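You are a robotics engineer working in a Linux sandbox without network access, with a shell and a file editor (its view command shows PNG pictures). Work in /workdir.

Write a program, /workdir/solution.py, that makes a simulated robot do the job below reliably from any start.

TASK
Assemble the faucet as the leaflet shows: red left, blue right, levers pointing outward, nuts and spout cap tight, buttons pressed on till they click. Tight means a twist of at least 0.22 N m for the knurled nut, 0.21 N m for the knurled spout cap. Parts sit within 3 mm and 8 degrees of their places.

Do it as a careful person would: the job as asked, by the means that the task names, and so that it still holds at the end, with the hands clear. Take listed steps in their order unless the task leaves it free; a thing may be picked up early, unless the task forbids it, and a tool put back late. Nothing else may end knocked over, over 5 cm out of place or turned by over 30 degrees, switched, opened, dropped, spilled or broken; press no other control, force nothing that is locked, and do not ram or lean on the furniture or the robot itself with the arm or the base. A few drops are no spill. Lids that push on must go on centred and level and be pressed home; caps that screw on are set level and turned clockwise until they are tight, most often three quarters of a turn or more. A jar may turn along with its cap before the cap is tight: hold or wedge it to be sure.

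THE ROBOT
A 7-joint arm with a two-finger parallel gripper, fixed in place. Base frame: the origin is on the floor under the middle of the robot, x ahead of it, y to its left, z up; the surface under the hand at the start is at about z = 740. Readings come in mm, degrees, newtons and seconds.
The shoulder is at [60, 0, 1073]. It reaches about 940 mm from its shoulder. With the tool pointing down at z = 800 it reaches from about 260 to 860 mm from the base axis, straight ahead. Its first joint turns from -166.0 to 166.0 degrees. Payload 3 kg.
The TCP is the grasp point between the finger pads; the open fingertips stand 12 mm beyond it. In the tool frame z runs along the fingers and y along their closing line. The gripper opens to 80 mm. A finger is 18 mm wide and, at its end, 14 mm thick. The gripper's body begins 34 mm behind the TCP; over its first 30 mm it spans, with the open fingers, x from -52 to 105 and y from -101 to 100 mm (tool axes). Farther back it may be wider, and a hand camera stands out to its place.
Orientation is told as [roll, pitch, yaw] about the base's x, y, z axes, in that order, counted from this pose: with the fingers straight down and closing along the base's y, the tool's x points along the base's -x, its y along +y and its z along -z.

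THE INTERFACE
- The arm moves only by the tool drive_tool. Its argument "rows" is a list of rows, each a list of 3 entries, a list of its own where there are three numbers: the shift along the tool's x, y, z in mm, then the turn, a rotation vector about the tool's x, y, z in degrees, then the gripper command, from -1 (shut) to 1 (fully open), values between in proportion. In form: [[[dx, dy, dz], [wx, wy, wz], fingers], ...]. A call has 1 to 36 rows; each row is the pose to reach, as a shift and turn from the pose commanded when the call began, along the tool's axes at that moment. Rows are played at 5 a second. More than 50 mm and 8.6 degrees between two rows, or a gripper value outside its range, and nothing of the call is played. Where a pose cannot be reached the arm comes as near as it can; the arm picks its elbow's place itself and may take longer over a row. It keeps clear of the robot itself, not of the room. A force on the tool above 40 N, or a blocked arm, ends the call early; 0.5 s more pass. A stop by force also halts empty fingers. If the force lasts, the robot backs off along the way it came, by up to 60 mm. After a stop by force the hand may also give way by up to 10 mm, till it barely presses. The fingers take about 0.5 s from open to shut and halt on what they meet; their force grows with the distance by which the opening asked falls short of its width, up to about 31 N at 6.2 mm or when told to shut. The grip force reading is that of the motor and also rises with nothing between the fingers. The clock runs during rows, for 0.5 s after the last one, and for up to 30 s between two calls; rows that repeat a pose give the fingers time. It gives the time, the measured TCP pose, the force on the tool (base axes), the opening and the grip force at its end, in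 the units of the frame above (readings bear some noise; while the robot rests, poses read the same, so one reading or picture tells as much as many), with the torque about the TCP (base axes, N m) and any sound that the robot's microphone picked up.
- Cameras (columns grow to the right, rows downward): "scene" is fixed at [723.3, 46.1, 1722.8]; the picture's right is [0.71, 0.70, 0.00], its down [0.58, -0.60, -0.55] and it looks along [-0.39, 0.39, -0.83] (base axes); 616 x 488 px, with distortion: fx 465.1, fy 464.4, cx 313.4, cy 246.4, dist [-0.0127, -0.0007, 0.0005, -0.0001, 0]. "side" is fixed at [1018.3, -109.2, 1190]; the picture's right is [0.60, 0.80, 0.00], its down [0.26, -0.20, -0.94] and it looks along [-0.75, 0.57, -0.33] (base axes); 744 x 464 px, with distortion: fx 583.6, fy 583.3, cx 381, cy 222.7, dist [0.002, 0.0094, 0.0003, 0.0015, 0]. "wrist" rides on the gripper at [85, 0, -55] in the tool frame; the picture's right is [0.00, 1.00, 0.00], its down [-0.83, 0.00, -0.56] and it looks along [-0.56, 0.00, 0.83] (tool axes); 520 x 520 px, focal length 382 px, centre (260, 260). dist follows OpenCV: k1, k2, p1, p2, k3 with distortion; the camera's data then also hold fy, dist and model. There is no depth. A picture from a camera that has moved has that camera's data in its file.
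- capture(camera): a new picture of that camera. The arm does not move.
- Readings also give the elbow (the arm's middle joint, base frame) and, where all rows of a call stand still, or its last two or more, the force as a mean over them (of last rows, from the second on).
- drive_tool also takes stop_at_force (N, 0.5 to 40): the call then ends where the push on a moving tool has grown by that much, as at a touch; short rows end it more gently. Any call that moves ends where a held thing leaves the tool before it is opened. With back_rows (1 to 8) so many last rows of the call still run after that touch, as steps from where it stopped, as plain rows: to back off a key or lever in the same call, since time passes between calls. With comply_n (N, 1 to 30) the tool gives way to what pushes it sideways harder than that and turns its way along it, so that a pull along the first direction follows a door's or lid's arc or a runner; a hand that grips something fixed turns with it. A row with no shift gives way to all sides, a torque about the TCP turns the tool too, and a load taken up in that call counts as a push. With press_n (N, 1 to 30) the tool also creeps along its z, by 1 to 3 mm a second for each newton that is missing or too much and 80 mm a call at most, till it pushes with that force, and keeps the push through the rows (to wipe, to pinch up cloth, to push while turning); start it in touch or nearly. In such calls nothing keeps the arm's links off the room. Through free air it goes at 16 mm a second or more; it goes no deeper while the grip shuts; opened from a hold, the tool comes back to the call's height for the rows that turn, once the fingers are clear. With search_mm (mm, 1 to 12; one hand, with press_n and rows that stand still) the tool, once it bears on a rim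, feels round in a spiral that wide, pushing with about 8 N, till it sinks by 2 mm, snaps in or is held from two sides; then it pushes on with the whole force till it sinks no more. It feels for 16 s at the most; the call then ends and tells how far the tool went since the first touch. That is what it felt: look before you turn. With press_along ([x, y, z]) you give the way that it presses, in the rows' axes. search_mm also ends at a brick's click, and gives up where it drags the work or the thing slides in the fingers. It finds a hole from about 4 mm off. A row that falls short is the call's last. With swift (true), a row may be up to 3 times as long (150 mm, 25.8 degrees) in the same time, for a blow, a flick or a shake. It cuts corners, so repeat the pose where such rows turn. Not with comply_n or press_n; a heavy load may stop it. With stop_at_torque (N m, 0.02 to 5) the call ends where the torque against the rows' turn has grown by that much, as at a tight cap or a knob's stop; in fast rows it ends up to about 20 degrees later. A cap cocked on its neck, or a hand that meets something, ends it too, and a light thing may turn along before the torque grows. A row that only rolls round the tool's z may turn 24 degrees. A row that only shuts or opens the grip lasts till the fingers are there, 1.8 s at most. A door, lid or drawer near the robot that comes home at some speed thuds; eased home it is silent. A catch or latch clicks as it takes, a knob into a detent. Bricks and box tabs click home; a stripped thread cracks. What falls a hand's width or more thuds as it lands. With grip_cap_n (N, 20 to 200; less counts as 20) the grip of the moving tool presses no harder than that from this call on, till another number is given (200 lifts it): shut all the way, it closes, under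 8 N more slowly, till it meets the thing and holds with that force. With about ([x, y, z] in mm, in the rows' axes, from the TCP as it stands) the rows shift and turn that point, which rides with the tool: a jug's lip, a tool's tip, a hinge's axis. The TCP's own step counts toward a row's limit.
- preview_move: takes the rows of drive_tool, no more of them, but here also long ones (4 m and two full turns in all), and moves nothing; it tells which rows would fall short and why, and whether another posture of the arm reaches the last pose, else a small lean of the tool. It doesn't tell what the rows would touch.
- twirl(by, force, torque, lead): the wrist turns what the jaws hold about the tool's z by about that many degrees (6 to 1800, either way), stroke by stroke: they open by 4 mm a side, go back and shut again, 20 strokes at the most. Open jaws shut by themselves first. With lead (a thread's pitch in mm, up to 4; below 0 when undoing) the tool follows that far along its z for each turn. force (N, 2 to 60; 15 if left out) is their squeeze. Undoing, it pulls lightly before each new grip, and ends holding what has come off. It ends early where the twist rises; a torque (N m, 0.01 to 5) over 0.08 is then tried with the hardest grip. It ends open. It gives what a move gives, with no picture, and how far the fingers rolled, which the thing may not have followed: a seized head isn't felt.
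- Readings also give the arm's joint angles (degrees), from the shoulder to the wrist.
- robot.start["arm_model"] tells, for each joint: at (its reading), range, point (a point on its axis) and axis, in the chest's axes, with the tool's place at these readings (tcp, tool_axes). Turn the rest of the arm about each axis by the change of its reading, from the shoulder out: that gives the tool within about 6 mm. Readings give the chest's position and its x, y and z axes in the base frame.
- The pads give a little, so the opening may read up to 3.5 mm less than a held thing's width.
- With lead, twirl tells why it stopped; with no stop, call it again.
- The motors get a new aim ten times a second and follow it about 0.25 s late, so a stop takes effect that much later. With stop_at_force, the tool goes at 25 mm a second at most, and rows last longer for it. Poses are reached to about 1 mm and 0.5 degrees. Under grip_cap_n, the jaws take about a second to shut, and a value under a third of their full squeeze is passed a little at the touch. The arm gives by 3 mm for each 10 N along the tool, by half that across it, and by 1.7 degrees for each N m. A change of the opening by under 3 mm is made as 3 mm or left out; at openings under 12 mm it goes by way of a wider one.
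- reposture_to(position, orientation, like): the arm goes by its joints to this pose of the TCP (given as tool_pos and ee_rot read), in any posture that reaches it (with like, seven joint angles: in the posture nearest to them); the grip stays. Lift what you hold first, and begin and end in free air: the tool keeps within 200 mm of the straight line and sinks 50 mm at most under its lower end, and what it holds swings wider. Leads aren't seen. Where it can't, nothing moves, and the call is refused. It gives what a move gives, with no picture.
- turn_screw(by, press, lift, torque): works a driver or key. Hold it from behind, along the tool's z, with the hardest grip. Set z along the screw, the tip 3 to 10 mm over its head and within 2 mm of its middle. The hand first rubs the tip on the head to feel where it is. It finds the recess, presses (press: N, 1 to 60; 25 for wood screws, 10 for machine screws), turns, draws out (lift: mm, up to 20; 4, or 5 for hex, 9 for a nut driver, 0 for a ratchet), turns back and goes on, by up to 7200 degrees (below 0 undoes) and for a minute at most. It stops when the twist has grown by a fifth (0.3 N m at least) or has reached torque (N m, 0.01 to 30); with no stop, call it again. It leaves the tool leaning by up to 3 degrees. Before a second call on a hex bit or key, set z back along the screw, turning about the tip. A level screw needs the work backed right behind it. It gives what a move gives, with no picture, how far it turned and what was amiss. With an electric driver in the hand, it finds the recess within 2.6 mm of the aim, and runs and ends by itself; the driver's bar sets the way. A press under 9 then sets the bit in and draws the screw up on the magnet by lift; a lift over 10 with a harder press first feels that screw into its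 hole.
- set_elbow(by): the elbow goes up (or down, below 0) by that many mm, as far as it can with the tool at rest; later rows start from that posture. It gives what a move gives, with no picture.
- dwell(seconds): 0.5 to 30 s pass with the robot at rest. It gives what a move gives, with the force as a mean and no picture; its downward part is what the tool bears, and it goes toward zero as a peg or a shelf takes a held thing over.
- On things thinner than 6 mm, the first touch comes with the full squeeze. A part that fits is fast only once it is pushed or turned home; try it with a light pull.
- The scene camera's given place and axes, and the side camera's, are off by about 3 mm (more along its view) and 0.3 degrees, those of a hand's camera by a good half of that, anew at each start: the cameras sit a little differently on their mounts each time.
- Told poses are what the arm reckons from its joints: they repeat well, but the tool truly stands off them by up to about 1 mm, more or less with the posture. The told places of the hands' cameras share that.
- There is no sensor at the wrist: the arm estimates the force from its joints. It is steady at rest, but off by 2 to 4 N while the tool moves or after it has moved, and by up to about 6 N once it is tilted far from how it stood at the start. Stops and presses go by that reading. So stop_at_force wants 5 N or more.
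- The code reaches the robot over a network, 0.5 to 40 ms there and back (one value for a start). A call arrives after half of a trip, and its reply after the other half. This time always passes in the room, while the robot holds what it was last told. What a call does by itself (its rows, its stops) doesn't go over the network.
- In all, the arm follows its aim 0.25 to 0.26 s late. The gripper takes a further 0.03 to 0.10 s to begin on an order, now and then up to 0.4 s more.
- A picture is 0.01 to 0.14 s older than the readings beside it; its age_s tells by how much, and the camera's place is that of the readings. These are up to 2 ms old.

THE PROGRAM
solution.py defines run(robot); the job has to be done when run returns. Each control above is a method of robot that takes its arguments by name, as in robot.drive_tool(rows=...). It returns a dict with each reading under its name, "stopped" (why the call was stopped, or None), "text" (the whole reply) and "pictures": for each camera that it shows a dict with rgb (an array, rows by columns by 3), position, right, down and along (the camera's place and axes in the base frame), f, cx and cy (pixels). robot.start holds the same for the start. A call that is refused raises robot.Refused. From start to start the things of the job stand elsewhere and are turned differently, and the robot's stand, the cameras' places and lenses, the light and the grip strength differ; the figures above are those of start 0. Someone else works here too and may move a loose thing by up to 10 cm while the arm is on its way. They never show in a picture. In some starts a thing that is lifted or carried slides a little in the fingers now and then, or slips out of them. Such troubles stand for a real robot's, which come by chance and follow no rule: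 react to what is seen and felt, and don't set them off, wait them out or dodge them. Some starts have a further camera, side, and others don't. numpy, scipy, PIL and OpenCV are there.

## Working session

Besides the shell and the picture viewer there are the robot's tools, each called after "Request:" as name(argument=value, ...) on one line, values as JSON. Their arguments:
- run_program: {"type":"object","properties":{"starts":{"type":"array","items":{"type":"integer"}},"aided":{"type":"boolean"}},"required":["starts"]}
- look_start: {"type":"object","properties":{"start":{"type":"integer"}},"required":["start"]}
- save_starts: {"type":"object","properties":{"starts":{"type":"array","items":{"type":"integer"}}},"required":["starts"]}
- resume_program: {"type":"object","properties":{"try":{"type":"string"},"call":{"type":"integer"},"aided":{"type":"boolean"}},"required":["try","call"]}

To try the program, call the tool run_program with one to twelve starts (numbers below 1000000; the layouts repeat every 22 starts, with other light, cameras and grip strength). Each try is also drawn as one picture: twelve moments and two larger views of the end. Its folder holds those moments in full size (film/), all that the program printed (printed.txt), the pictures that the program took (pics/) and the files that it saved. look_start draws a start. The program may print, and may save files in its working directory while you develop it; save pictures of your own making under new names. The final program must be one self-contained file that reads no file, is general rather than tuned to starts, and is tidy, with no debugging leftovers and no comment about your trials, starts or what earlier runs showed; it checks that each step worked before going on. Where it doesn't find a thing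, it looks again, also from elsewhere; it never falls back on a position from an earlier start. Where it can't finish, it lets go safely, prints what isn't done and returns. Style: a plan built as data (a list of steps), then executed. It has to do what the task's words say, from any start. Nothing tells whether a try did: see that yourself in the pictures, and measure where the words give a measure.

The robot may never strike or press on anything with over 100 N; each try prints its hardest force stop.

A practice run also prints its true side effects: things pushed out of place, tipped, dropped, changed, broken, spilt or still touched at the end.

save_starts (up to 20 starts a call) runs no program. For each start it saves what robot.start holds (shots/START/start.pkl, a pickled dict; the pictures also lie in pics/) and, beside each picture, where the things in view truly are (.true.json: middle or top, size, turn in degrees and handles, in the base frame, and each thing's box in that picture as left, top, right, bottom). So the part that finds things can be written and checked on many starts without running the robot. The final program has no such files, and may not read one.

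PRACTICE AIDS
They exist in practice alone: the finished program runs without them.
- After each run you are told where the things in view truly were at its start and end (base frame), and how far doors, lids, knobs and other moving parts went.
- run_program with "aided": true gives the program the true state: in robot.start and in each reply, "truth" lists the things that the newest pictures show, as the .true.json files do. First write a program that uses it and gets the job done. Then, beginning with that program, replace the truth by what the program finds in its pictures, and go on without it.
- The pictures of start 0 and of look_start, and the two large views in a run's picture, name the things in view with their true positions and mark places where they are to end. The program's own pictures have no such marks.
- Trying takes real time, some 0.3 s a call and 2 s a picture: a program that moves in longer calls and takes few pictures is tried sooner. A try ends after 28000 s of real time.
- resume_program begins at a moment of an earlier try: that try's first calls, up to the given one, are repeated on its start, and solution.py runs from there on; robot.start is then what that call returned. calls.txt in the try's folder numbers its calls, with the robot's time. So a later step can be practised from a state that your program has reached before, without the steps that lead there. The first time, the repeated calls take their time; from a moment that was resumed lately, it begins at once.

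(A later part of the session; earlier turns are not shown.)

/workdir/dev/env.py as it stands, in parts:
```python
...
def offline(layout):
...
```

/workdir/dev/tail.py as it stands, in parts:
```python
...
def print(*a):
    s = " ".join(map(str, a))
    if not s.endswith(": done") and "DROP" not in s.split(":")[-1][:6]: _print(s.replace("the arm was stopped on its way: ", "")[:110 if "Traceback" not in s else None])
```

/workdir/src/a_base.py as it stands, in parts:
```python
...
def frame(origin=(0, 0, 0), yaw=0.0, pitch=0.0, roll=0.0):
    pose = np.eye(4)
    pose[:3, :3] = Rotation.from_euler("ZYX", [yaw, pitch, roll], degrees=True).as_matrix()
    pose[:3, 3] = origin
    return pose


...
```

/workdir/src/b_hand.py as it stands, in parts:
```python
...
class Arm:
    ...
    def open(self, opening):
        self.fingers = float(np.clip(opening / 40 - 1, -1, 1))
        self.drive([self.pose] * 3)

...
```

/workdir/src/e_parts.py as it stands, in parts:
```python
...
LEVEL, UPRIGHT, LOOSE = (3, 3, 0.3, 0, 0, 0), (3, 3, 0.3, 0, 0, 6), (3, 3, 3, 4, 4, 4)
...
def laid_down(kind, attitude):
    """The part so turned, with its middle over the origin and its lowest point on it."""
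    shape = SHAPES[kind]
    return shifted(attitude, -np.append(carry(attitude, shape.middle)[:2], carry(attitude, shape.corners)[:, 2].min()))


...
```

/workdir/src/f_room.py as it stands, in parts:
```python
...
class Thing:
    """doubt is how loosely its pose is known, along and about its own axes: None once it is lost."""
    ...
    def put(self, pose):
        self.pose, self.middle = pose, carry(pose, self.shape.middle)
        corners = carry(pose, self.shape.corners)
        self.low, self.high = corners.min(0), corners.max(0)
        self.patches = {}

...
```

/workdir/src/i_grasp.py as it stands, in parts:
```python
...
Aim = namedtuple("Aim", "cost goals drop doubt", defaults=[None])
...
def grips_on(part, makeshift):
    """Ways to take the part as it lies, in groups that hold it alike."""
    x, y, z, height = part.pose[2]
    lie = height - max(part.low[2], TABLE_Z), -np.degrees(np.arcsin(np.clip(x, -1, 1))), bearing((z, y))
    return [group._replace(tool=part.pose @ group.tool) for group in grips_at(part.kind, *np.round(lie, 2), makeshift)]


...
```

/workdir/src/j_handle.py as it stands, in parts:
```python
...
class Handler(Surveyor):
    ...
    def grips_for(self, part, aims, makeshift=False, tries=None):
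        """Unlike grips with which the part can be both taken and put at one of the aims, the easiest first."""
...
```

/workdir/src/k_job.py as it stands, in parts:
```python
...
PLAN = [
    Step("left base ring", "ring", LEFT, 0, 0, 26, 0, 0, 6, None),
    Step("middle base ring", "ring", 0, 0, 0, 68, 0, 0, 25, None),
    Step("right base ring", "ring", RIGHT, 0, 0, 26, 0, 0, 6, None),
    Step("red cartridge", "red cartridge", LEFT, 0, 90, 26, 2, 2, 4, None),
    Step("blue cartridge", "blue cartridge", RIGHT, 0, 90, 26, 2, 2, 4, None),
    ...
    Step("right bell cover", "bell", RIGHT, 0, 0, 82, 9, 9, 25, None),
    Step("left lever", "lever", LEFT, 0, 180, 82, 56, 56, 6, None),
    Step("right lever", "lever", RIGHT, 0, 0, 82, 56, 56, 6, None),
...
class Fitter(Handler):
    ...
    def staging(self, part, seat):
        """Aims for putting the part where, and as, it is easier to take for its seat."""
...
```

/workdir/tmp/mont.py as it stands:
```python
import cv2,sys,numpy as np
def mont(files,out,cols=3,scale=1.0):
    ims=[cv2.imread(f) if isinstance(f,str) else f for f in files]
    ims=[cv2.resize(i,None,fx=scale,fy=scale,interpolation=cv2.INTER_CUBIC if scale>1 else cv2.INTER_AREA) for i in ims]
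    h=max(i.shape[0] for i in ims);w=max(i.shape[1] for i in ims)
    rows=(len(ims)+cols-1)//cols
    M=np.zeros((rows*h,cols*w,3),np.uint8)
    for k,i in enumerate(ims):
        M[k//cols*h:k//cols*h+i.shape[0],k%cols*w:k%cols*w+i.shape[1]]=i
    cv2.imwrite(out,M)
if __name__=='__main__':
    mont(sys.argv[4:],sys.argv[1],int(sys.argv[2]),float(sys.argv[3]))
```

```bash
cd /workdir/runs; for d in 033_*; do echo $d $(stat -c %y $d/film.png | cut -c12-19) $(ls -tr $d/pics | head -1) $(stat -c %y $d/pics/$(ls -tr $d/pics | head -1) | cut -c12-19) $(ls $d/pics/*.png | wc -l); done; ls 033_start223; head -5 033_start223/calls.txt | cut -c1-300; ls 033_start223/pics | tail -5; uptime
```

```text
033_start220 00:00:00 840_wrist.png 00:00:00 100
033_start221 00:00:00 839_wrist.png 00:00:00 97
033_start222 00:00:00 818_wrist.png 00:00:00 100
033_start223 00:00:00 997_wrist.png 00:00:00 273
033_start224 00:00:00 982_wrist.png 00:00:00 122
033_start225 00:00:00 874_wrist.png 00:00:00 100
calls.txt
film
film.png
pics
printed.txt
solution.py
1 2.1 s preview_move
2 5.8 s drive_tool
3 6.8 s dwell
4 6.8 s capture
5 7.0 s capture
984_wrist.png
993_wrist.json
993_wrist.png
997_wrist.json
997_wrist.png
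 09:00:02 up 19:22,  0 users,  load average: 0.16, 0.58, 0.73
```

View /workdir/runs/033_start223/film.png

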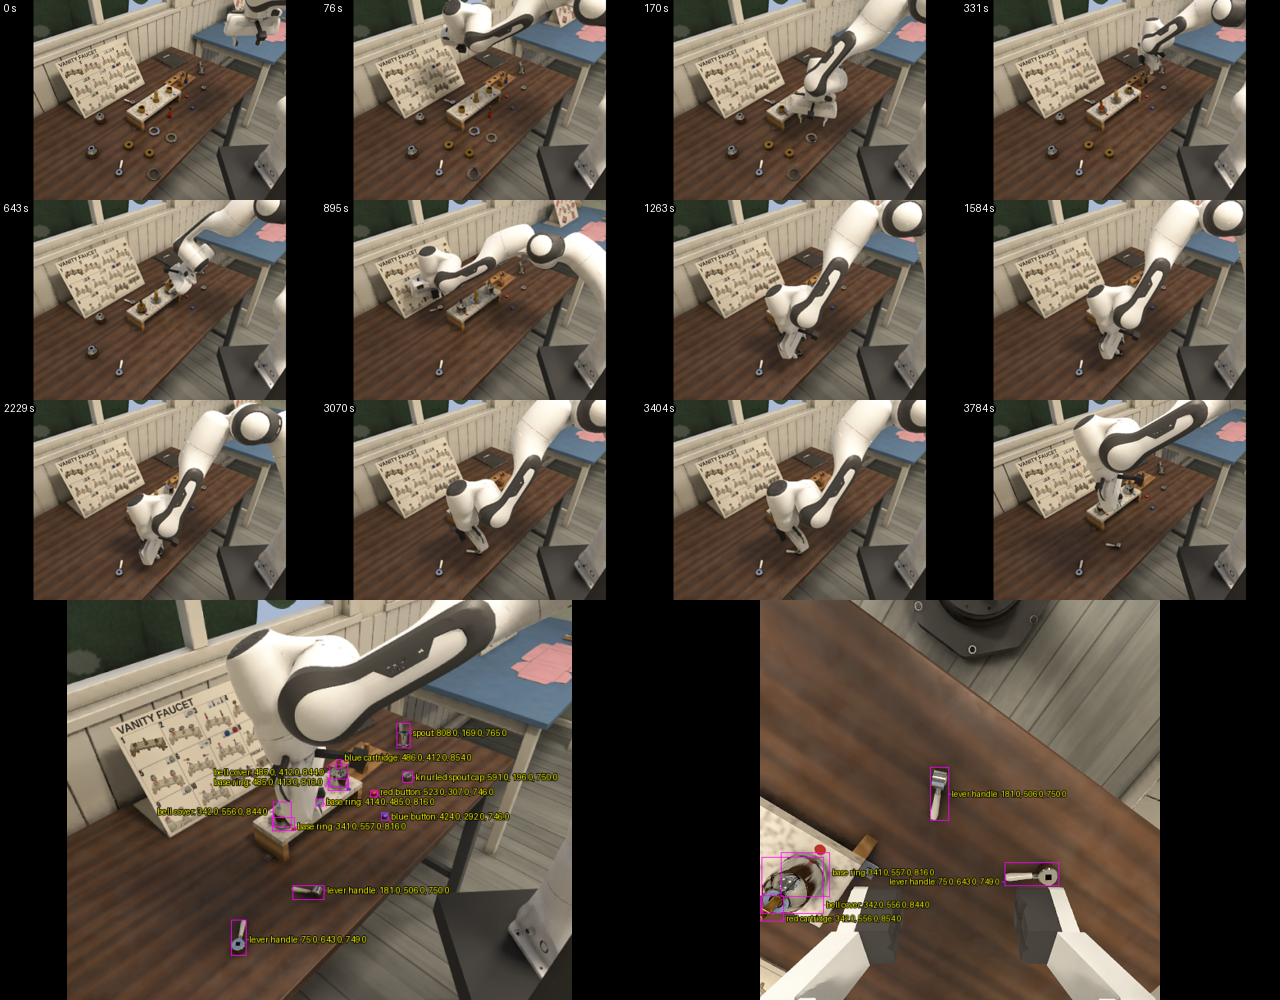

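```bash
cd /workdir/runs/033_start223; python3 - <<'EOF'
import re,json,glob
L=[l.split() for l in open('calls.txt')]
print(len(L), L[-1])
t=[float(l[1]) for l in L]
gaps=[(int(L[i][0]),round(t[i]-t[i-1]),L[i][3]) for i in range(1,len(L)) if t[i]-t[i-1]>14 and L[i][3]!='twirl']
print(len(gaps),gaps)
print(sorted(int(f.split('/')[1].split('_')[0]) for f in glob.glob('pics/*.png')))
print(open('pics/997_wrist.json').read()[:700])
EOF
grep -n "capture" calls.txt | sed -n '60,80p' | cut -c1-80 | tr '\n' ';'
```

```text
1967 ['1967', '3784.0', 's', 'drive_tool']
47 [(86, 30, 'preview_move'), (579, 17, 'preview_move'), (623, 30, 'preview_move'), (653, 30, 'preview_move'), (680, 30, 'preview_move'), (710, 30, 'preview_move'), (739, 30, 'preview_move'), (769, 30, 'preview_move'), (799, 30, 'preview_move'), (829, 30, 'preview_move'), (857, 30, 'preview_move'), (885, 30, 'preview_move'), (912, 30, 'preview_move'), (939, 30, 'preview_move'), (966, 30, 'preview_move'), (1009, 30, 'preview_move'), (1040, 30, 'preview_move'), (1070, 30, 'preview_move'), (1098, 30, 'preview_move'), (1127, 30, 'preview_move'), (1176, 30, 'preview_move'), (1206, 30, 'preview_move'), (1233, 30, 'preview_move'), (1264, 30, 'preview_move'), (1294, 30, 'preview_move'), (1324, 30, 'preview_move'), (1352, 30, 'preview_move'), (1380, 30, 'preview_move'), (1413, 30, 'preview_move'), (1443, 30, 'preview_move'), (1472, 30, 'preview_move'), (1502, 30, 'preview_move'), (1532, 30, 'preview_move'), (1560, 30, 'preview_move'), (1604, 30, 'preview_move'), (1634, 30, 'preview_move'), (1662, 30, 'preview_move'), (1692, 30, 'preview_move'), (1719, 30, 'preview_move'), (1751, 30, 'preview_move'), (1779, 30, 'preview_move'), (1807, 30, 'preview_move'), (1835, 30, 'preview_move'), (1865, 30, 'preview_move'), (1895, 30, 'preview_move'),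 (1922, 30, 'preview_move'), (1951, 30, 'preview_move')]
[0, 0, 0, 5, 6, 11, 15, 20, 24, 29, 33, 38, 42, 48, 52, 57, 61, 66, 70, 75, 79, 84, 88, 93, 97, 104, 110, 124, 137, 142, 146, 163, 167, 172, 177, 181, 185, 190, 201, 213, 217, 221, 233, 244, 248, 253, 263, 273, 277, 282, 293, 303, 307, 311, 323, 398, 402, 406, 418, 509, 515, 519, 532, 542, 547, 551, 562, 573, 577, 583, 599, 603, 607, 612, 617, 622, 627, 631, 640, 645, 657, 668, 672, 677, 687, 699, 703, 708, 718, 727, 731, 736, 746, 758, 762, 767, 777, 788, 792, 797, 807, 819, 823, 827, 841, 850, 854, 858, 872, 881, 885, 889, 899, 909, 913, 918, 928, 938, 942, 946, 956, 966, 970, 974, 984, 993, 997, 1002, 1012, 1021, 1025, 1029, 1043, 1047, 1051, 1056, 1060, 1065, 1069, 1073, 1084, 1096, 1100, 1105, 1115, 1127, 1131, 1135, 1146, 1155, 1159, 1164, 1174, 1185, 1189, 1193, 1209, 1213, 1217, 1221, 1225, 1231, 1235, 1239, 1243, 1253, 1265, 1269, 1273, 1284, 1293, 1297, 1301, 1312, 1324, 1328, 1332, 1343, 1355, 1359, 1363, 1373, 1385, 1389, 1393, 1404, 1414, 1418, 1422, 1433, 1442, 1446, 1450, 1463, 1476, 1480, 1484, 1494, 1506, 1510, 1514, 1524, 1535, 1539, 1544, 1554, 1566, 1570, 1574, 1584, 1596, 1600, 1604, 1614, 1625, 1629, 1633, 1648, 1652, 1656, 1660, 1664, 1669, 1673, 1677, 1687, 1699, 1704, 1708, 1719, 1728, 1732, 1736, 1746, 1758, 1762, 1766, 1777, 1786, 1790, 1794, 1805, 1818, 1822, 1826, 1837, 1846, 1850, 1855, 1865, 1875, 1879, 1883, 1893, 1903, 1907, 1911, 1921, 1933, 1937, 1942, 1952, 1964, 1968, 1972, 1982, 1991, 1995, 1999, 2010, 2020, 2024, 2028]
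{"position": [165.4, 437.3, 907.0], "right": [-0.9662, -0.2576, -0.0003], "down": [-0.2358, 0.8839, 0.4039], "along": [-0.1039, 0.3903, -0.9148], "f": 382.1, "cx": 260.0, "cy": 260.0, "age_s": 0.036}
486:486 785.9 s capture;496:496 799.5 s capture;500:500 803.8 s capture;504:504 808.8 s capture;515:515 825.4 s capture;526:526 839.3 s capture;530:530 843.4 s capture;535:535 851.2 s capture;551:551 867.8 s capture;555:555 870.9 s capture;559:559 874.7 s capture;564:564 892.0 s capture;568:568 894.9 s capture;573:573 903.0 s capture;578:578 911.2 s capture;582:582 932.2 s capture;591:591 941.5 s capture;595:595 956.5 s capture;607:607 971.6 s capture;618:618 982.8 s capture;622:622 987.4 s capture;
```

```bash
cd /workdir/runs/033_start223; cat > /workdir/tmp/sheet.py <<'EOF'
import sys,glob,cv2,numpy as np
def sheet(d,nums,out,cols=8,crop=(130,390),size=190):
    T=[]
    for n in nums:
        f=glob.glob(f'{d}/pics/{n:03d}_wrist.png')
        if not f: continue
        im=cv2.imread(f[0])[crop[0]:crop[1],crop[0]:crop[1]]; im=cv2.resize(im,(size,size),interpolation=cv2.INTER_AREA)
        cv2.putText(im,str(n),(2,14),0,0.5,(0,255,255),1); T.append(im)
    while len(T)%cols: T.append(0*T[0])
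    cv2.imwrite(out,np.vstack([np.hstack(T[i:i+cols]) for i in range(0,len(T),cols)]))
if __name__=='__main__':
    d=sys.argv[1]; a,b=int(sys.argv[2]),int(sys.argv[3])
    N=sorted(int(f.split('/')[-1].split('_')[0]) for f in glob.glob(d+'/pics/*wrist.png'))
    sheet(d,[n for n in N if a<=n<=b],'/workdir/tmp/sheet.png',crop=(110,450))
EOF
python3 /workdir/tmp/sheet.py . 612 946
```

```text
(no output)
```

View /workdir/tmp/sheet.png

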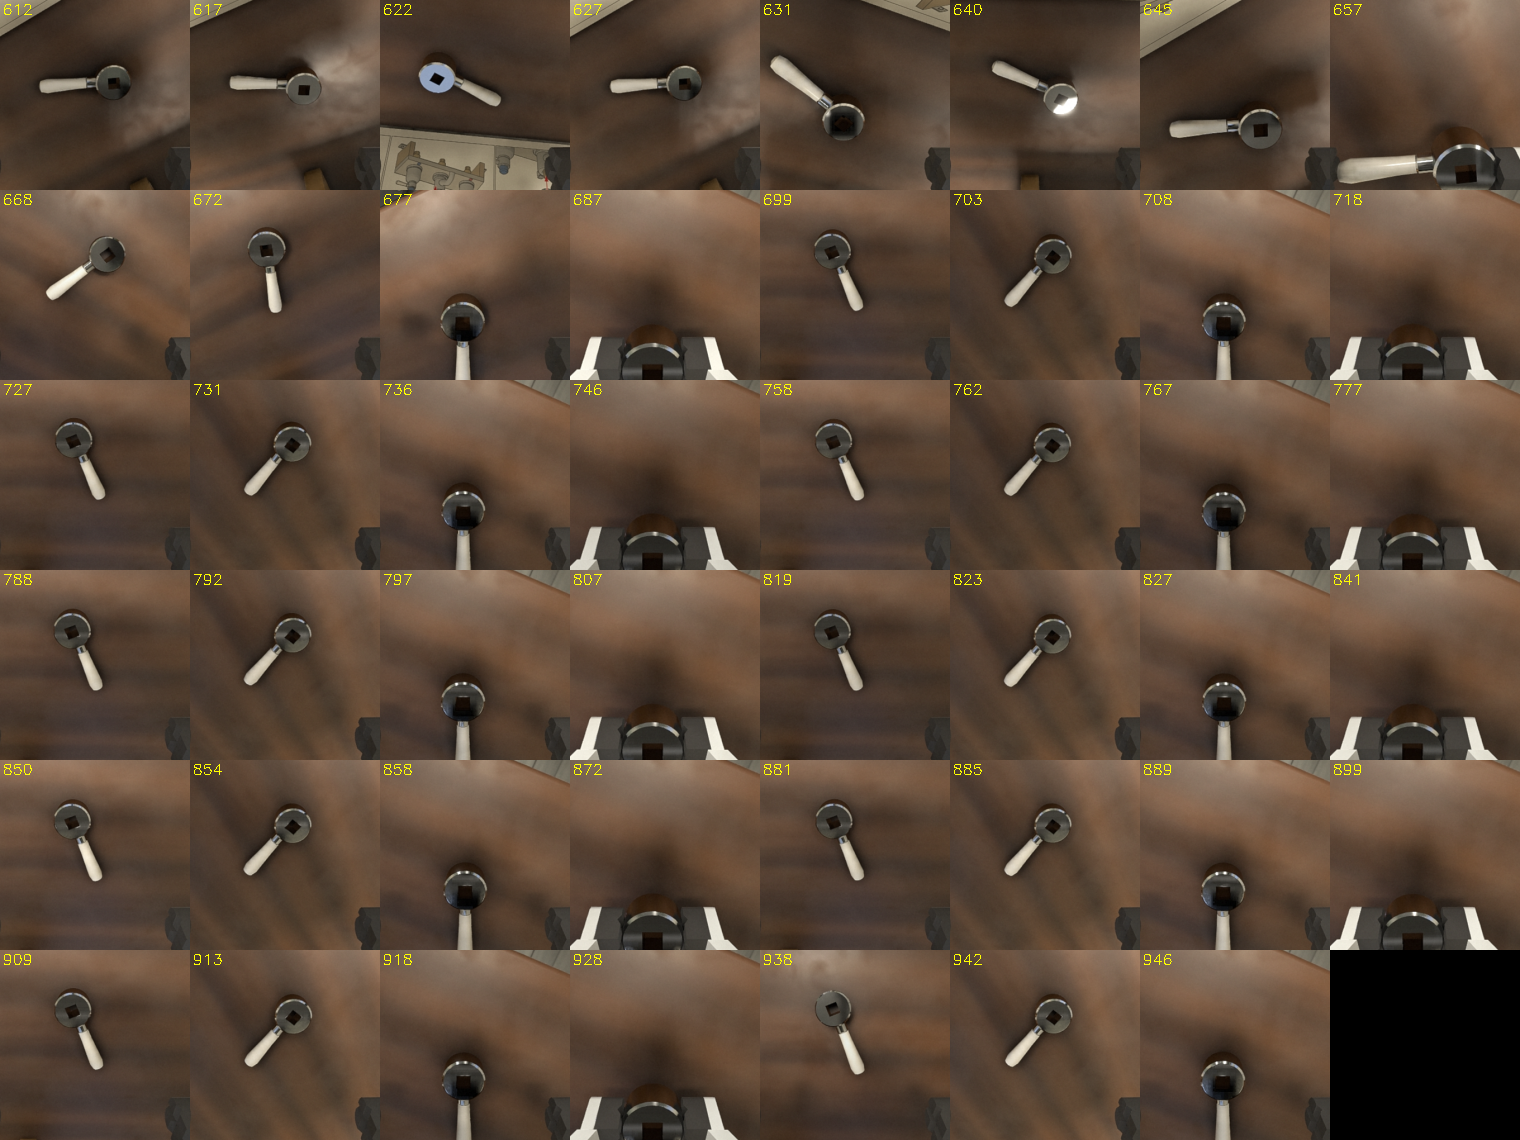

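```bash
cd /workdir/runs/033_start223; python3 /workdir/tmp/sheet.py . 950 1332; cp /workdir/tmp/sheet.png /workdir/tmp/sheet1.png; python3 /workdir/tmp/sheet.py . 1614 2028; cat /workdir/dev/t_chain.py; cat /workdir/dev/env.py | head -70
```

```text
from env import *
from multiprocessing import Pool
def stable(kind):
    A={'ring':[(0,0),(180,0),(90,0),(12,0)],'nut':[(180,0),(90,0)],'bell':[(90,0),(180,0),(118,0)],'cap':[(180,0),(90,0)],'red button':[(180,0),(90,0)],
       'lever':[(0,180),(0,90),(0,-90),(0,0)],'spout':[(7,92),(7,-92),(18.5,0),(2,0)],'rod':[(86.5,0)]}
    if 'cartridge' in kind: return [frame(pitch=91)@frame(yaw=s) for s in (45,-45,90,50,-50)]
    return [frame(pitch=p,roll=r) for p,r in A[kind]]
def place(j,part,pose):
    rel=j.relief(0,part);c=carry(pose,part.shape.corners)
    d=rel.depth(c).max();pose=shifted(pose,d*UP)
    z=carry(pose,part.shape.corners)[:,2].min()
    return pose,z
def case(seed):
    rng=np.random.default_rng(seed);L=seed%22;j=offline(L);t0=time.time()
    names=[s for s in PLAN if s.kind in KINDS and s.kind!='blue button'];step=names[rng.integers(len(names))]
    for s in PLAN:
        seat=j.seat(s,s.rest)
        parts=[p for p in j.loose if p.kind==s.kind and not p.seated]
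        if not parts:
            p=Thing(s.kind,seat);j.loose.append(p)
        else: p=min(parts,key=lambda p:np.linalg.norm(p.middle-seat[:3,3]))
        if s is step: break
        p.put(j.seat(s,s.home));p.seated=True
    A=stable(p.kind);a=A[rng.integers(len(A))];m0=p.middle.copy()
    for _ in range(500):
        u=rng.uniform();xy=m0+u*(seat[:3,3]-m0)+rng.normal(0,35,3)
        pose,z=place(j,p,frame([*xy[:2],740],rng.uniform(0,360))@laid_down(p.kind,a))
        c=carry(pose,p.shape.corners);d=j.relief(1,p).depth(c)
        if d.max()<0.6 and (abs(z-740)<0.5 or abs(z-j.deck.pose[2,3])<0.5 and j.relief(0,p).depth(c.mean(0)*[1,1,0])>800): break
    else: return ''
    p.put(pose);p.doubt=LOOSE;seats=Aim(0,[seat],step.drop);log=[]
    tag=f"{seed} {step.name} tilt{tilt_of(pose):.0f} deck{carry(inverse(j.deck.pose),p.middle).round().astype(int).tolist()} r{np.hypot(*p.middle[:2]):.0f}:"
    if ONLY: return j,p,step
    for n in range(5):
        grips=j.grips_for(p,[seats])
        if grips and grips[0].cost<EASY: log.append(f'OK{grips[0].cost:.1f}');break
        moves=j.grips_for(p,j.staging(p,seats),True)
        if grips and (not moves or moves[0].cost>grips[0].cost-1): log.append(f'ok{grips[0].cost:.1f}');break
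        if not moves: log.append('NONE');break
        doubt=moves[0].aim.doubt;rel=j.releases(p,moves[0],moves[0].aim)[0][1];pose=rel@inverse(moves[0].grasp)
        log.append(f'{"mv" if moves[0].play==4 else "ROUGH"}{moves[0].cost-moves[0].aim.cost:.1f}>t{tilt_of(pose):.0f}')
        if not doubt:
            opts=[frame(yaw=y)@b for b in [r[0][0] for r in rests_of(p.kind) if r[1]]+A for y in range(0,360,10)]
            b=min(opts,key=lambda b:angle_between(p.kind,b,pose))
            pose=frame([*carry(pose,p.shape.middle)[:2],740])@laid_down(p.kind,b);log[-1]+=f'>{tilt_of(pose):.0f}'
        p.put(pose)
    else: log.append('LOOP')
    return f"{tag} {' '.join(log)} ({time.time()-t0:.0f}s)"
ONLY=False;KINDS=list(PINCHES)
if __name__=='__main__':
    if len(sys.argv)>3: KINDS=[k for k in KINDS if any(a in k for a in sys.argv[3:])]
    with Pool(NP:=int(__import__('os').environ.get('NP',2))) as P:
        for s in P.imap(case,range(int(sys.argv[1]),int(sys.argv[2]))): print(s,flush=True)
import glob,sys,pickle,json,time
sys.path.insert(0,'/workdir/tmp');sys.path.insert(0,'/workdir/dev')
from mont import mont
def source():
    parts=[open(f).read().strip('\n') for f in sorted(glob.glob('/workdir/src/*.py'))]
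    return '\n\n\n'.join(parts)+'\n'
open('/workdir/tmp/whole.py','w').write(source())
exec(compile(source(),'/workdir/tmp/whole.py','exec'))
np.set_printoptions(suppress=True,precision=2,linewidth=200)
def oldview(run,name,mount):
    p=pickle.load(open(f'/workdir/runs/{run}_start0/{name}.pkl','rb'))
    T=np.eye(4);T[:3,:3]=p['R'];T[:3,3]=p['tool_pos']
    return View(p,T,mount,p.get('opening',80))
def overlay(view,items,centre=None,half=70,size=350,others=()):
    uv0=view.project(centre) if centre is not None else np.array([260,260.])
    s=size/(2*half)
    M=np.array([[s,0,size/2-s*uv0[0]],[0,s,size/2-s*uv0[1]]])
    im=cv2.warpAffine((255*(view.rgb[...,::-1]/255.)**0.75).astype(np.uint8),M,(size,size),flags=cv2.INTER_CUBIC)
    for shape,pose in items:
        sk=shape.sketch(pose,view,7*view.pixel_size(pose[:3,3])/s,others)
        for u in view.project(sk.points)@M[:,:2].T+M[:,2]:
            if abs(u).max()<5000: cv2.circle(im,(int(u[0]*16),int(u[1]*16)),12,(0,255,0),-1,cv2.LINE_AA,4)
    return im
def angles(p): return Rotation.from_matrix(p[:3,:3]).as_euler('ZYX',degrees=True)
class Run:
    def __init__(s,name):
        s.dir=sorted(glob.glob(f'/workdir/runs/{name}'))[-1]
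        s.L=pickle.load(open(s.dir+'/log.pkl','rb'));s.calls=s.L['calls'];s.cache={}
        s.state=s.L.get('state');s.mount=s.state['mount'] if s.state else CAMERA_MOUNT
        s.start=int(s.dir.split('start')[-1])
    def view(s,k,mount=None):
        i,tool,op=s.L['views'][k];p=dict(s.calls[i][2]['pic']);p['rgb']=cv2.imread(f'{s.dir}/v{i}.png') if p['rgb'] is None else cv2.imdecode(p['rgb'],1)
        v=View(p,tool,s.mount if mount is None else mount,op);v.index=i;v.truth=s.calls[i][2].get('truth');return v
    def at(s,call):
        ks=[k for k,v in enumerate(s.L['views']) if v[0]<call];return s.view(ks[-1])
    def thing(s,kind): return [t[1] for t in s.state['things'] if t[0]==kind][0]
def bgr(v): return v.rgb[...,::-1].copy()
def rpose(e): r,p,y=e['ee_rot'];return tool_frame(e['tool_pos'],y,p,r)
def calls(r,a,b):
    for k in range(a-1,min(b,len(r.calls))):
        n,kw,e=r.calls[k]
        if n in('capture','preview_move'): print(k+1,n,e.get('would fall short','')[:120]);continue
        o={x:(np.round(v,2).tolist() if x=='press_along' else v) for x,v in kw.items() if x!='rows'}
        print(k+1,n[:5],len(kw.get('rows',[])),o or '',e['clock'],e['tool_pos'],e['ee_rot'],'F',e['force'],'T',e['torque'],e['opening'],e['grip_force'],(e['stopped'] or '')[:40],e.get('heard') or '')
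NAMES={'base ring':'ring','knurled nut':'nut','bell cover':'bell','lever handle':'lever','knurled spout cap':'cap','lift rod':'rod','parts board':'tray'}
def true_pose(o):
    kind=NAMES.get(o['name'],o['name']);c=np.array(o['centre'],float)
    yaw=o['yaw']+(-90 if kind in('spout','red cartridge','blue cartridge') else 0)
    p=frame(yaw=yaw,pitch=o['tilt'] if kind=='spout' else 0)
    if 'cartridge' in kind and o['tilt']>60: p=frame(yaw=o['yaw']-90,pitch=90)@frame(yaw=90)
    return kind,shifted(p,c-carry(p,SHAPES[kind].middle))
class FakeRobot:
    def __init__(s,start): s.start=start
def offline(layout):
    from truth import things as truths
    S=pickle.load(open(f'/workdir/shots/{layout}/start.pkl','rb'));j=Fitter(FakeRobot(S));v=View(S['pictures']['scene'])
    import os
    f=f'/workdir/tmp/deck{layout}.pkl'
    if not os.path.exists(f):
        d=deck_guesses(v)[0][1];pickle.dump((d,find_leaflet(d,[v])[1]),open(f,'wb'))
    d,l=pickle.load(open(f,'rb'));j.deck=Thing('deck',d);j.leaflet=Thing('leaflet',l)
    j.loose=[Thing(*true_pose(o)) for o in truths(layout) if NAMES.get(o['name'],o['name']) in PINCHES]
    rod=[o for o in truths(layout) if o['name']=='lift rod'][0]
    tray=Thing('tray',frame((*rod['centre'][:2],740),rod['yaw']));j.loose.append(tray)
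    j.work_area=cv2.convexHull(np.array([t.middle[:2] for t in j.things()],np.float32))
    for t in j.loose: t.doubt=(2,2,0.5,1.5,1.5,0) if t.kind=="rod" else [s for s in STANCES if s.kind==t.kind][int(tilt_of(t.pose)>60)].doubt
    return j
def job_at(r,state,joints=None):
    S=dict(r.L['start']);j=Fitter(FakeRobot(S))
    j.arm.mount, j.work_area = state["mount"], state["area"]; j.loose = []
```

View /workdir/tmp/sheet1.png

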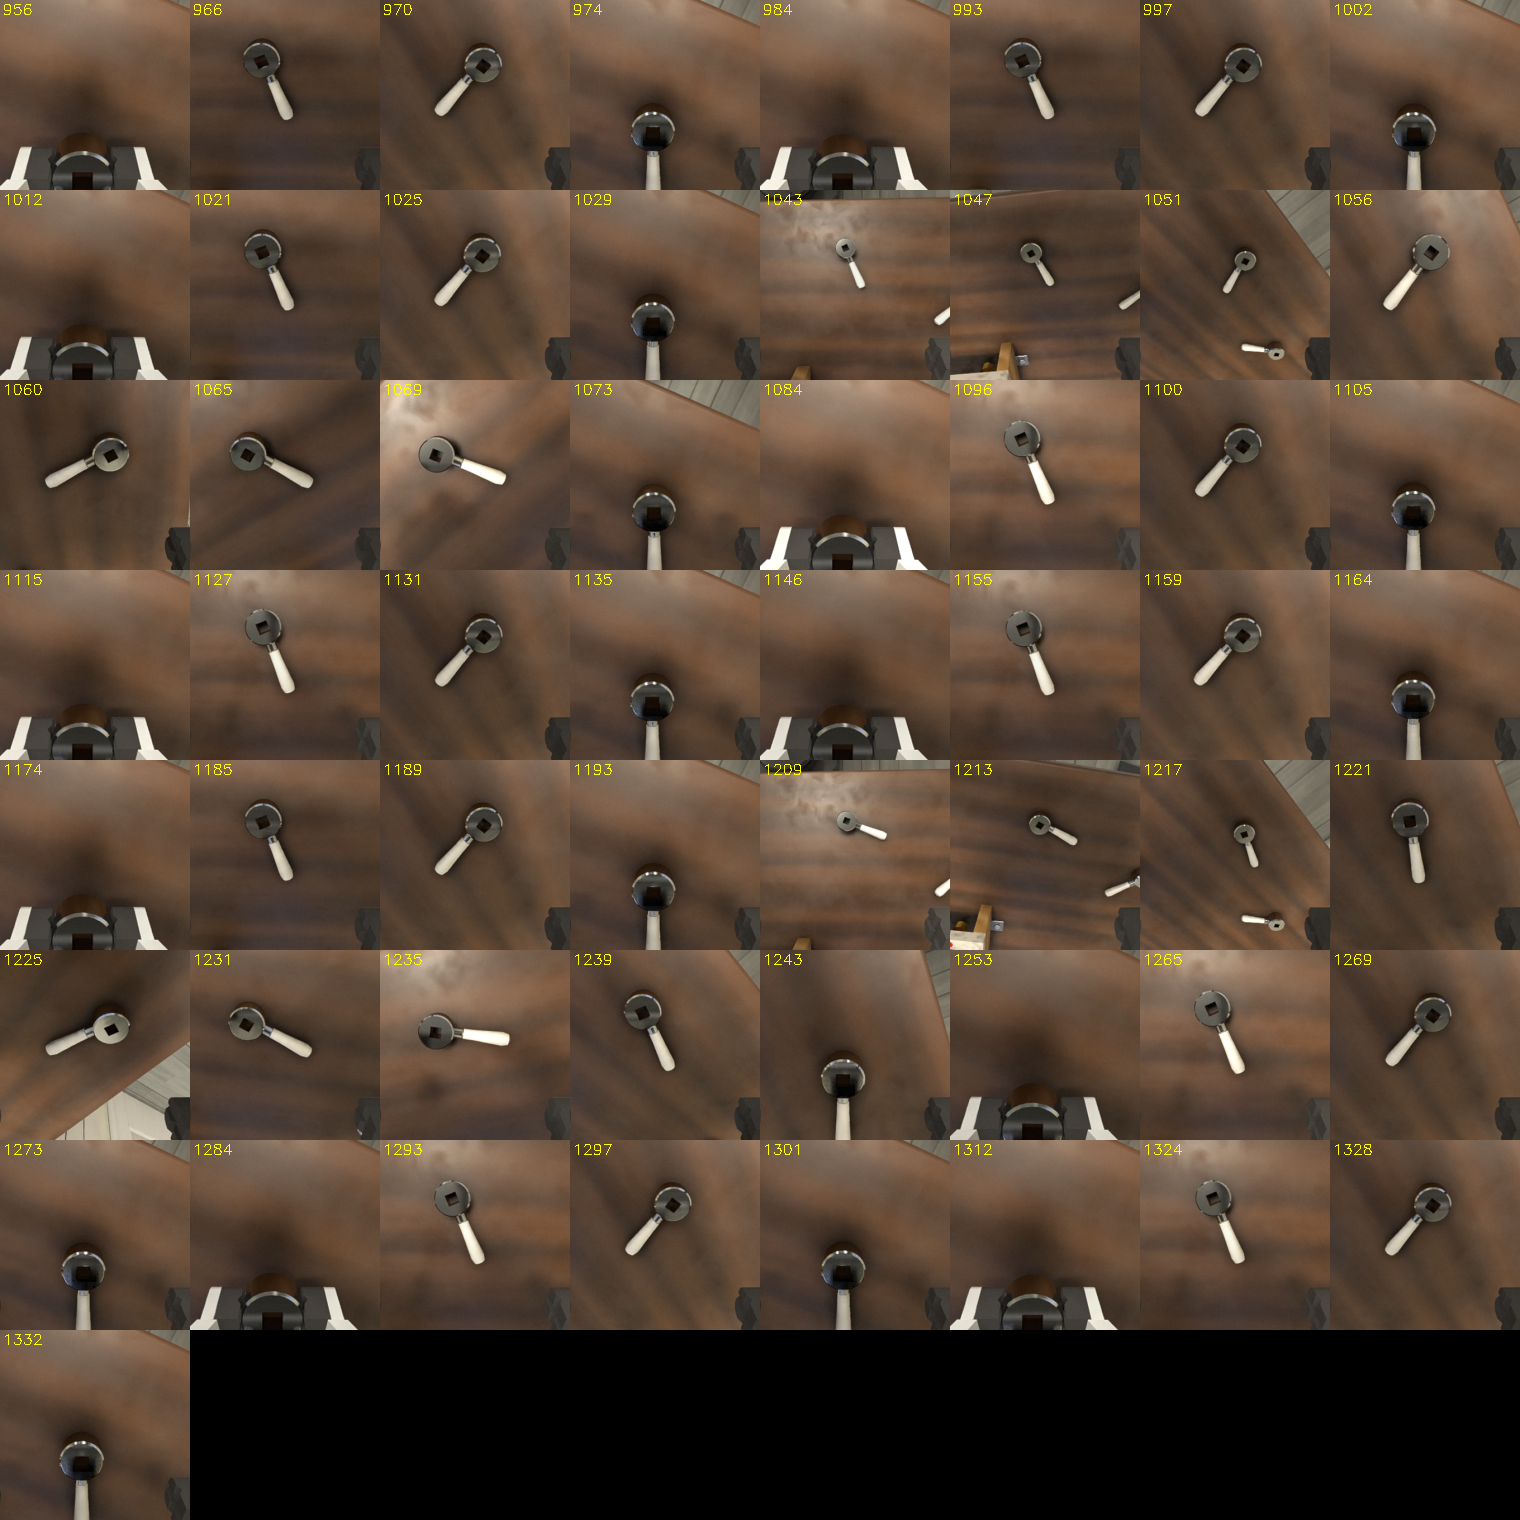

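View /workdir/tmp/sheet.png

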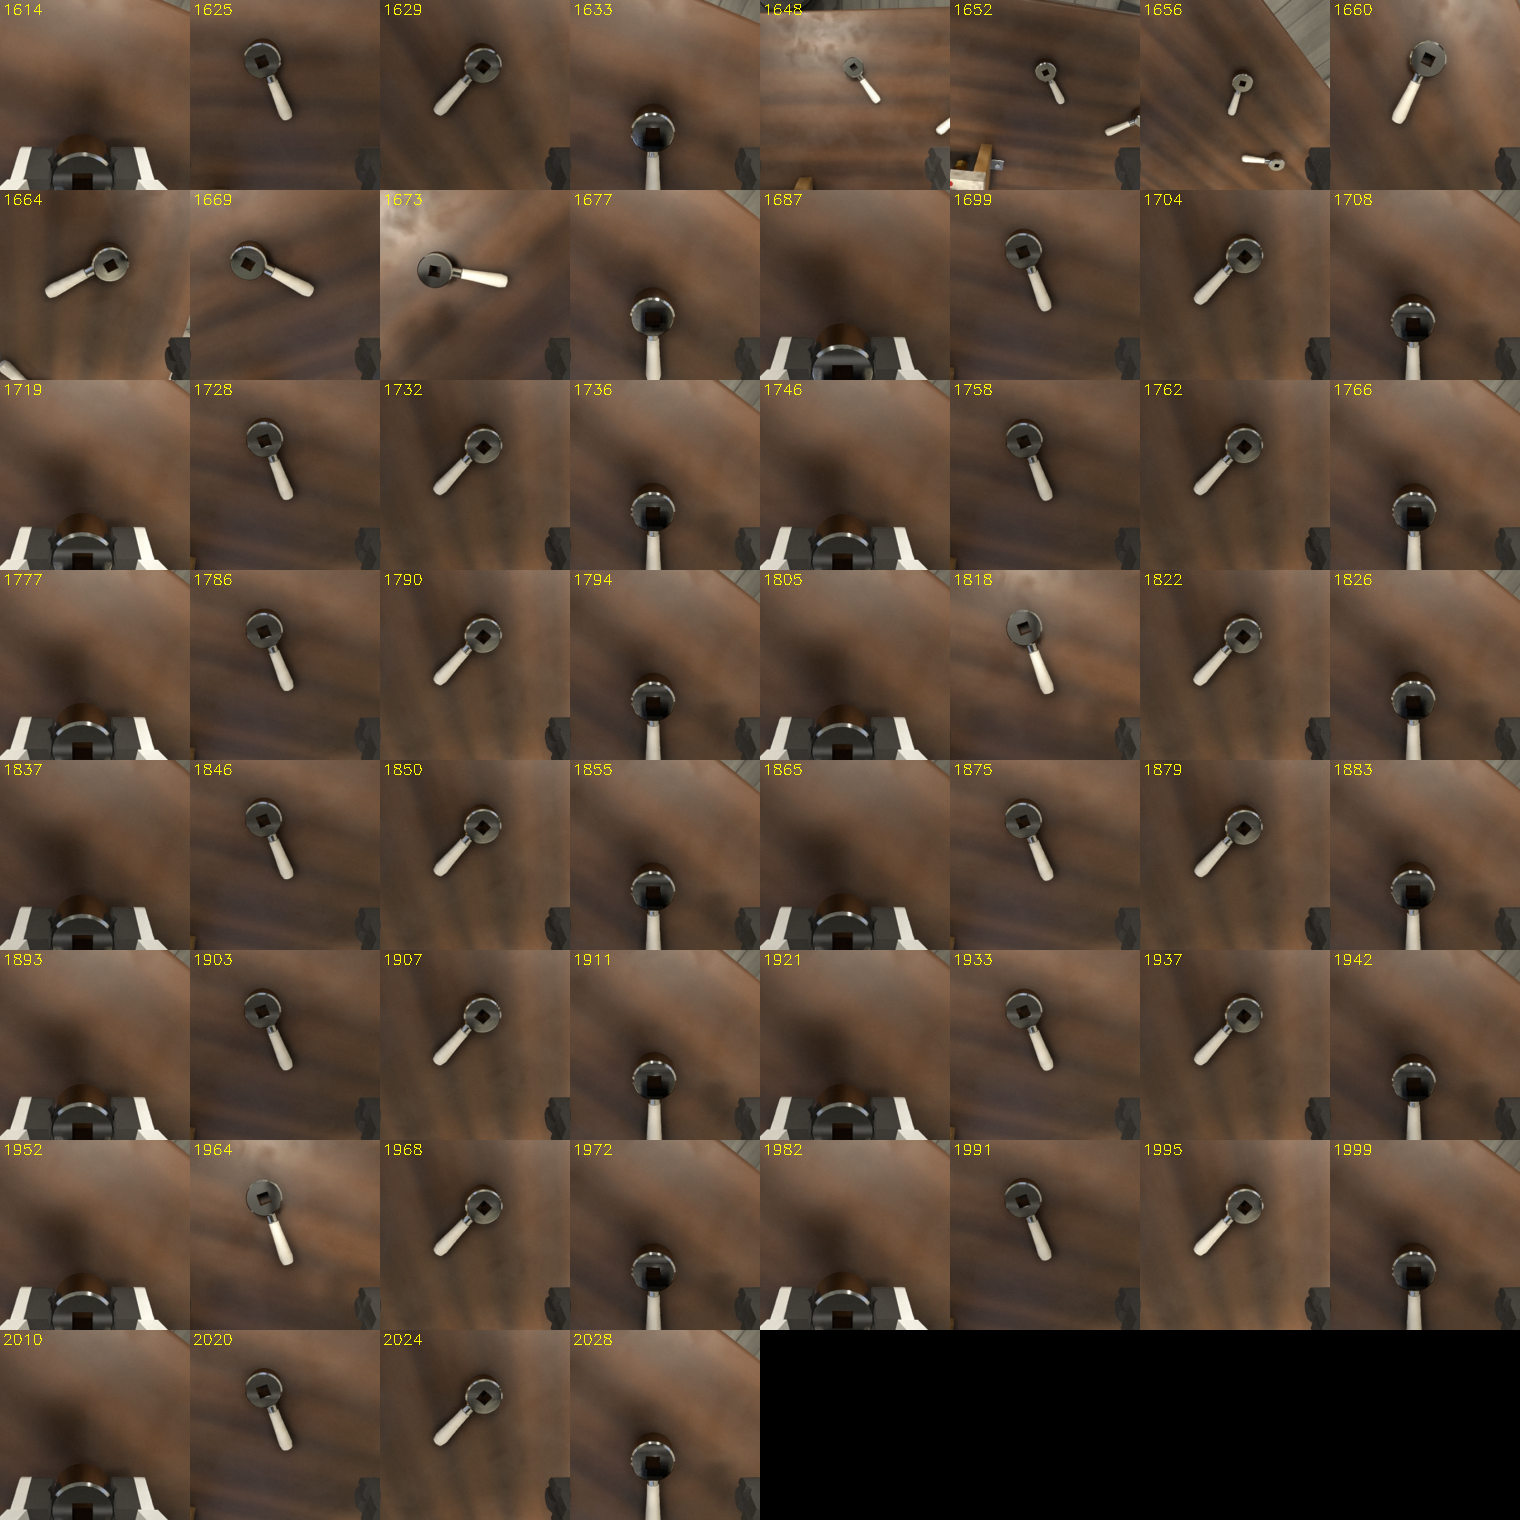

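```bash
cd /workdir/dev; cat > t_flip.py <<'EOF'
from env import *
import cProfile,pstats
def setup(L,name='left lever'):
    j=offline(L)
    for s in PLAN:
        seat=j.seat(s,s.rest)
        parts=[p for p in j.loose if p.kind==s.kind and not p.seated]
        if not parts: p=Thing(s.kind,seat);j.loose.append(p)
        else: p=min(parts,key=lambda p:np.linalg.norm(p.middle-seat[:3,3]))
        if s.name==name: return j,p,Aim(0,[seat],s.drop)
        p.put(j.seat(s,s.home));p.seated=True
if __name__=='__main__':
    j,p,seat=setup(3)
    p.put(frame((185,510,740),75)@laid_down('lever',frame(roll=180)));p.doubt=LOOSE
    pr=cProfile.Profile();pr.enable()
    t=time.time();g=j.grips_for(p,[seat]);print(len(g),time.time()-t)
    t=time.time();st=j.staging(p,seat);print([(a.cost,len(a.goals)) for a in st],time.time()-t)
    t=time.time();mv=j.grips_for(p,st,True);print([(round(m.cost,1),m.aim.cost,m.width) for m in mv],time.time()-t)
    pr.disable();pstats.Stats(pr).sort_stats('cumtime').print_stats(16)
    t=time.time();mv=j.grips_for(p,st[:-1],True);print([(round(m.cost,1),m.aim.cost,m.width) for m in mv],time.time()-t)
    print(len(grips_on(p,True)))
EOF
OMP_NUM_THREADS=1 timeout 400 python3 t_flip.py | cut -c1-170 | grep -v '^$'
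```

```text
0 19.86566972732544
[(0, 6), (4, 32), (8, 32), (12, 32), (16, 16)] 11.787522077560425
[(np.float64(16.5), 16, 27), (np.float64(16.6), 16, 27), (np.float64(16.8), 16, 27), (np.float64(16.8), 16, 27)] 81.60137987136841
         102552089 function calls (102551985 primitive calls) in 113.231 seconds
   Ordered by: cumulative time
   List reduced from 266 to 16 due to restriction <16>
   ncalls  tottime  percall  cumtime  percall filename:lineno(function)
       27    0.393    0.015  113.122    4.190 /workdir/tmp/whole.py:1630(grips_for)
    34653    0.643    0.000   74.911    0.002 /workdir/tmp/whole.py:1610(approaches)
    16337    0.550    0.000   52.288    0.003 /workdir/tmp/whole.py:1588(effort)
   114628   12.015    0.000   52.142    0.000 /workdir/tmp/whole.py:181(posture_for)
    66905    0.887    0.000   49.012    0.001 /workdir/tmp/whole.py:1140(rise)
    83242    5.080    0.000   43.117    0.001 /workdir/tmp/whole.py:240(link_points)
    15758    0.086    0.000   22.616    0.001 {built-in method builtins.sum}
    47274    0.090    0.000   22.530    0.000 /workdir/tmp/whole.py:1596(<genexpr>)
  2598437    5.918    0.000   16.927    0.000 /workdir/tmp/whole.py:36(unit)
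  1490164    3.226    0.000   16.810    0.000 /workdir/tmp/whole.py:186(square_to)
    11563    0.046    0.000   14.487    0.001 /workdir/tmp/whole.py:1648(<genexpr>)
    30556    1.934    0.000   14.440    0.000 /workdir/tmp/whole.py:1600(releases)
    27292    1.527    0.000   13.921    0.001 /workdir/tmp/whole.py:1534(fouls)
        1    0.000    0.000   11.788   11.788 /workdir/tmp/whole.py:1938(staging)
        8    0.064    0.008   11.738    1.467 /workdir/tmp/whole.py:1943(<genexpr>)
[(np.float64(32.1), 12, np.float64(27.184022840986366))] 60.406572580337524
22690
```

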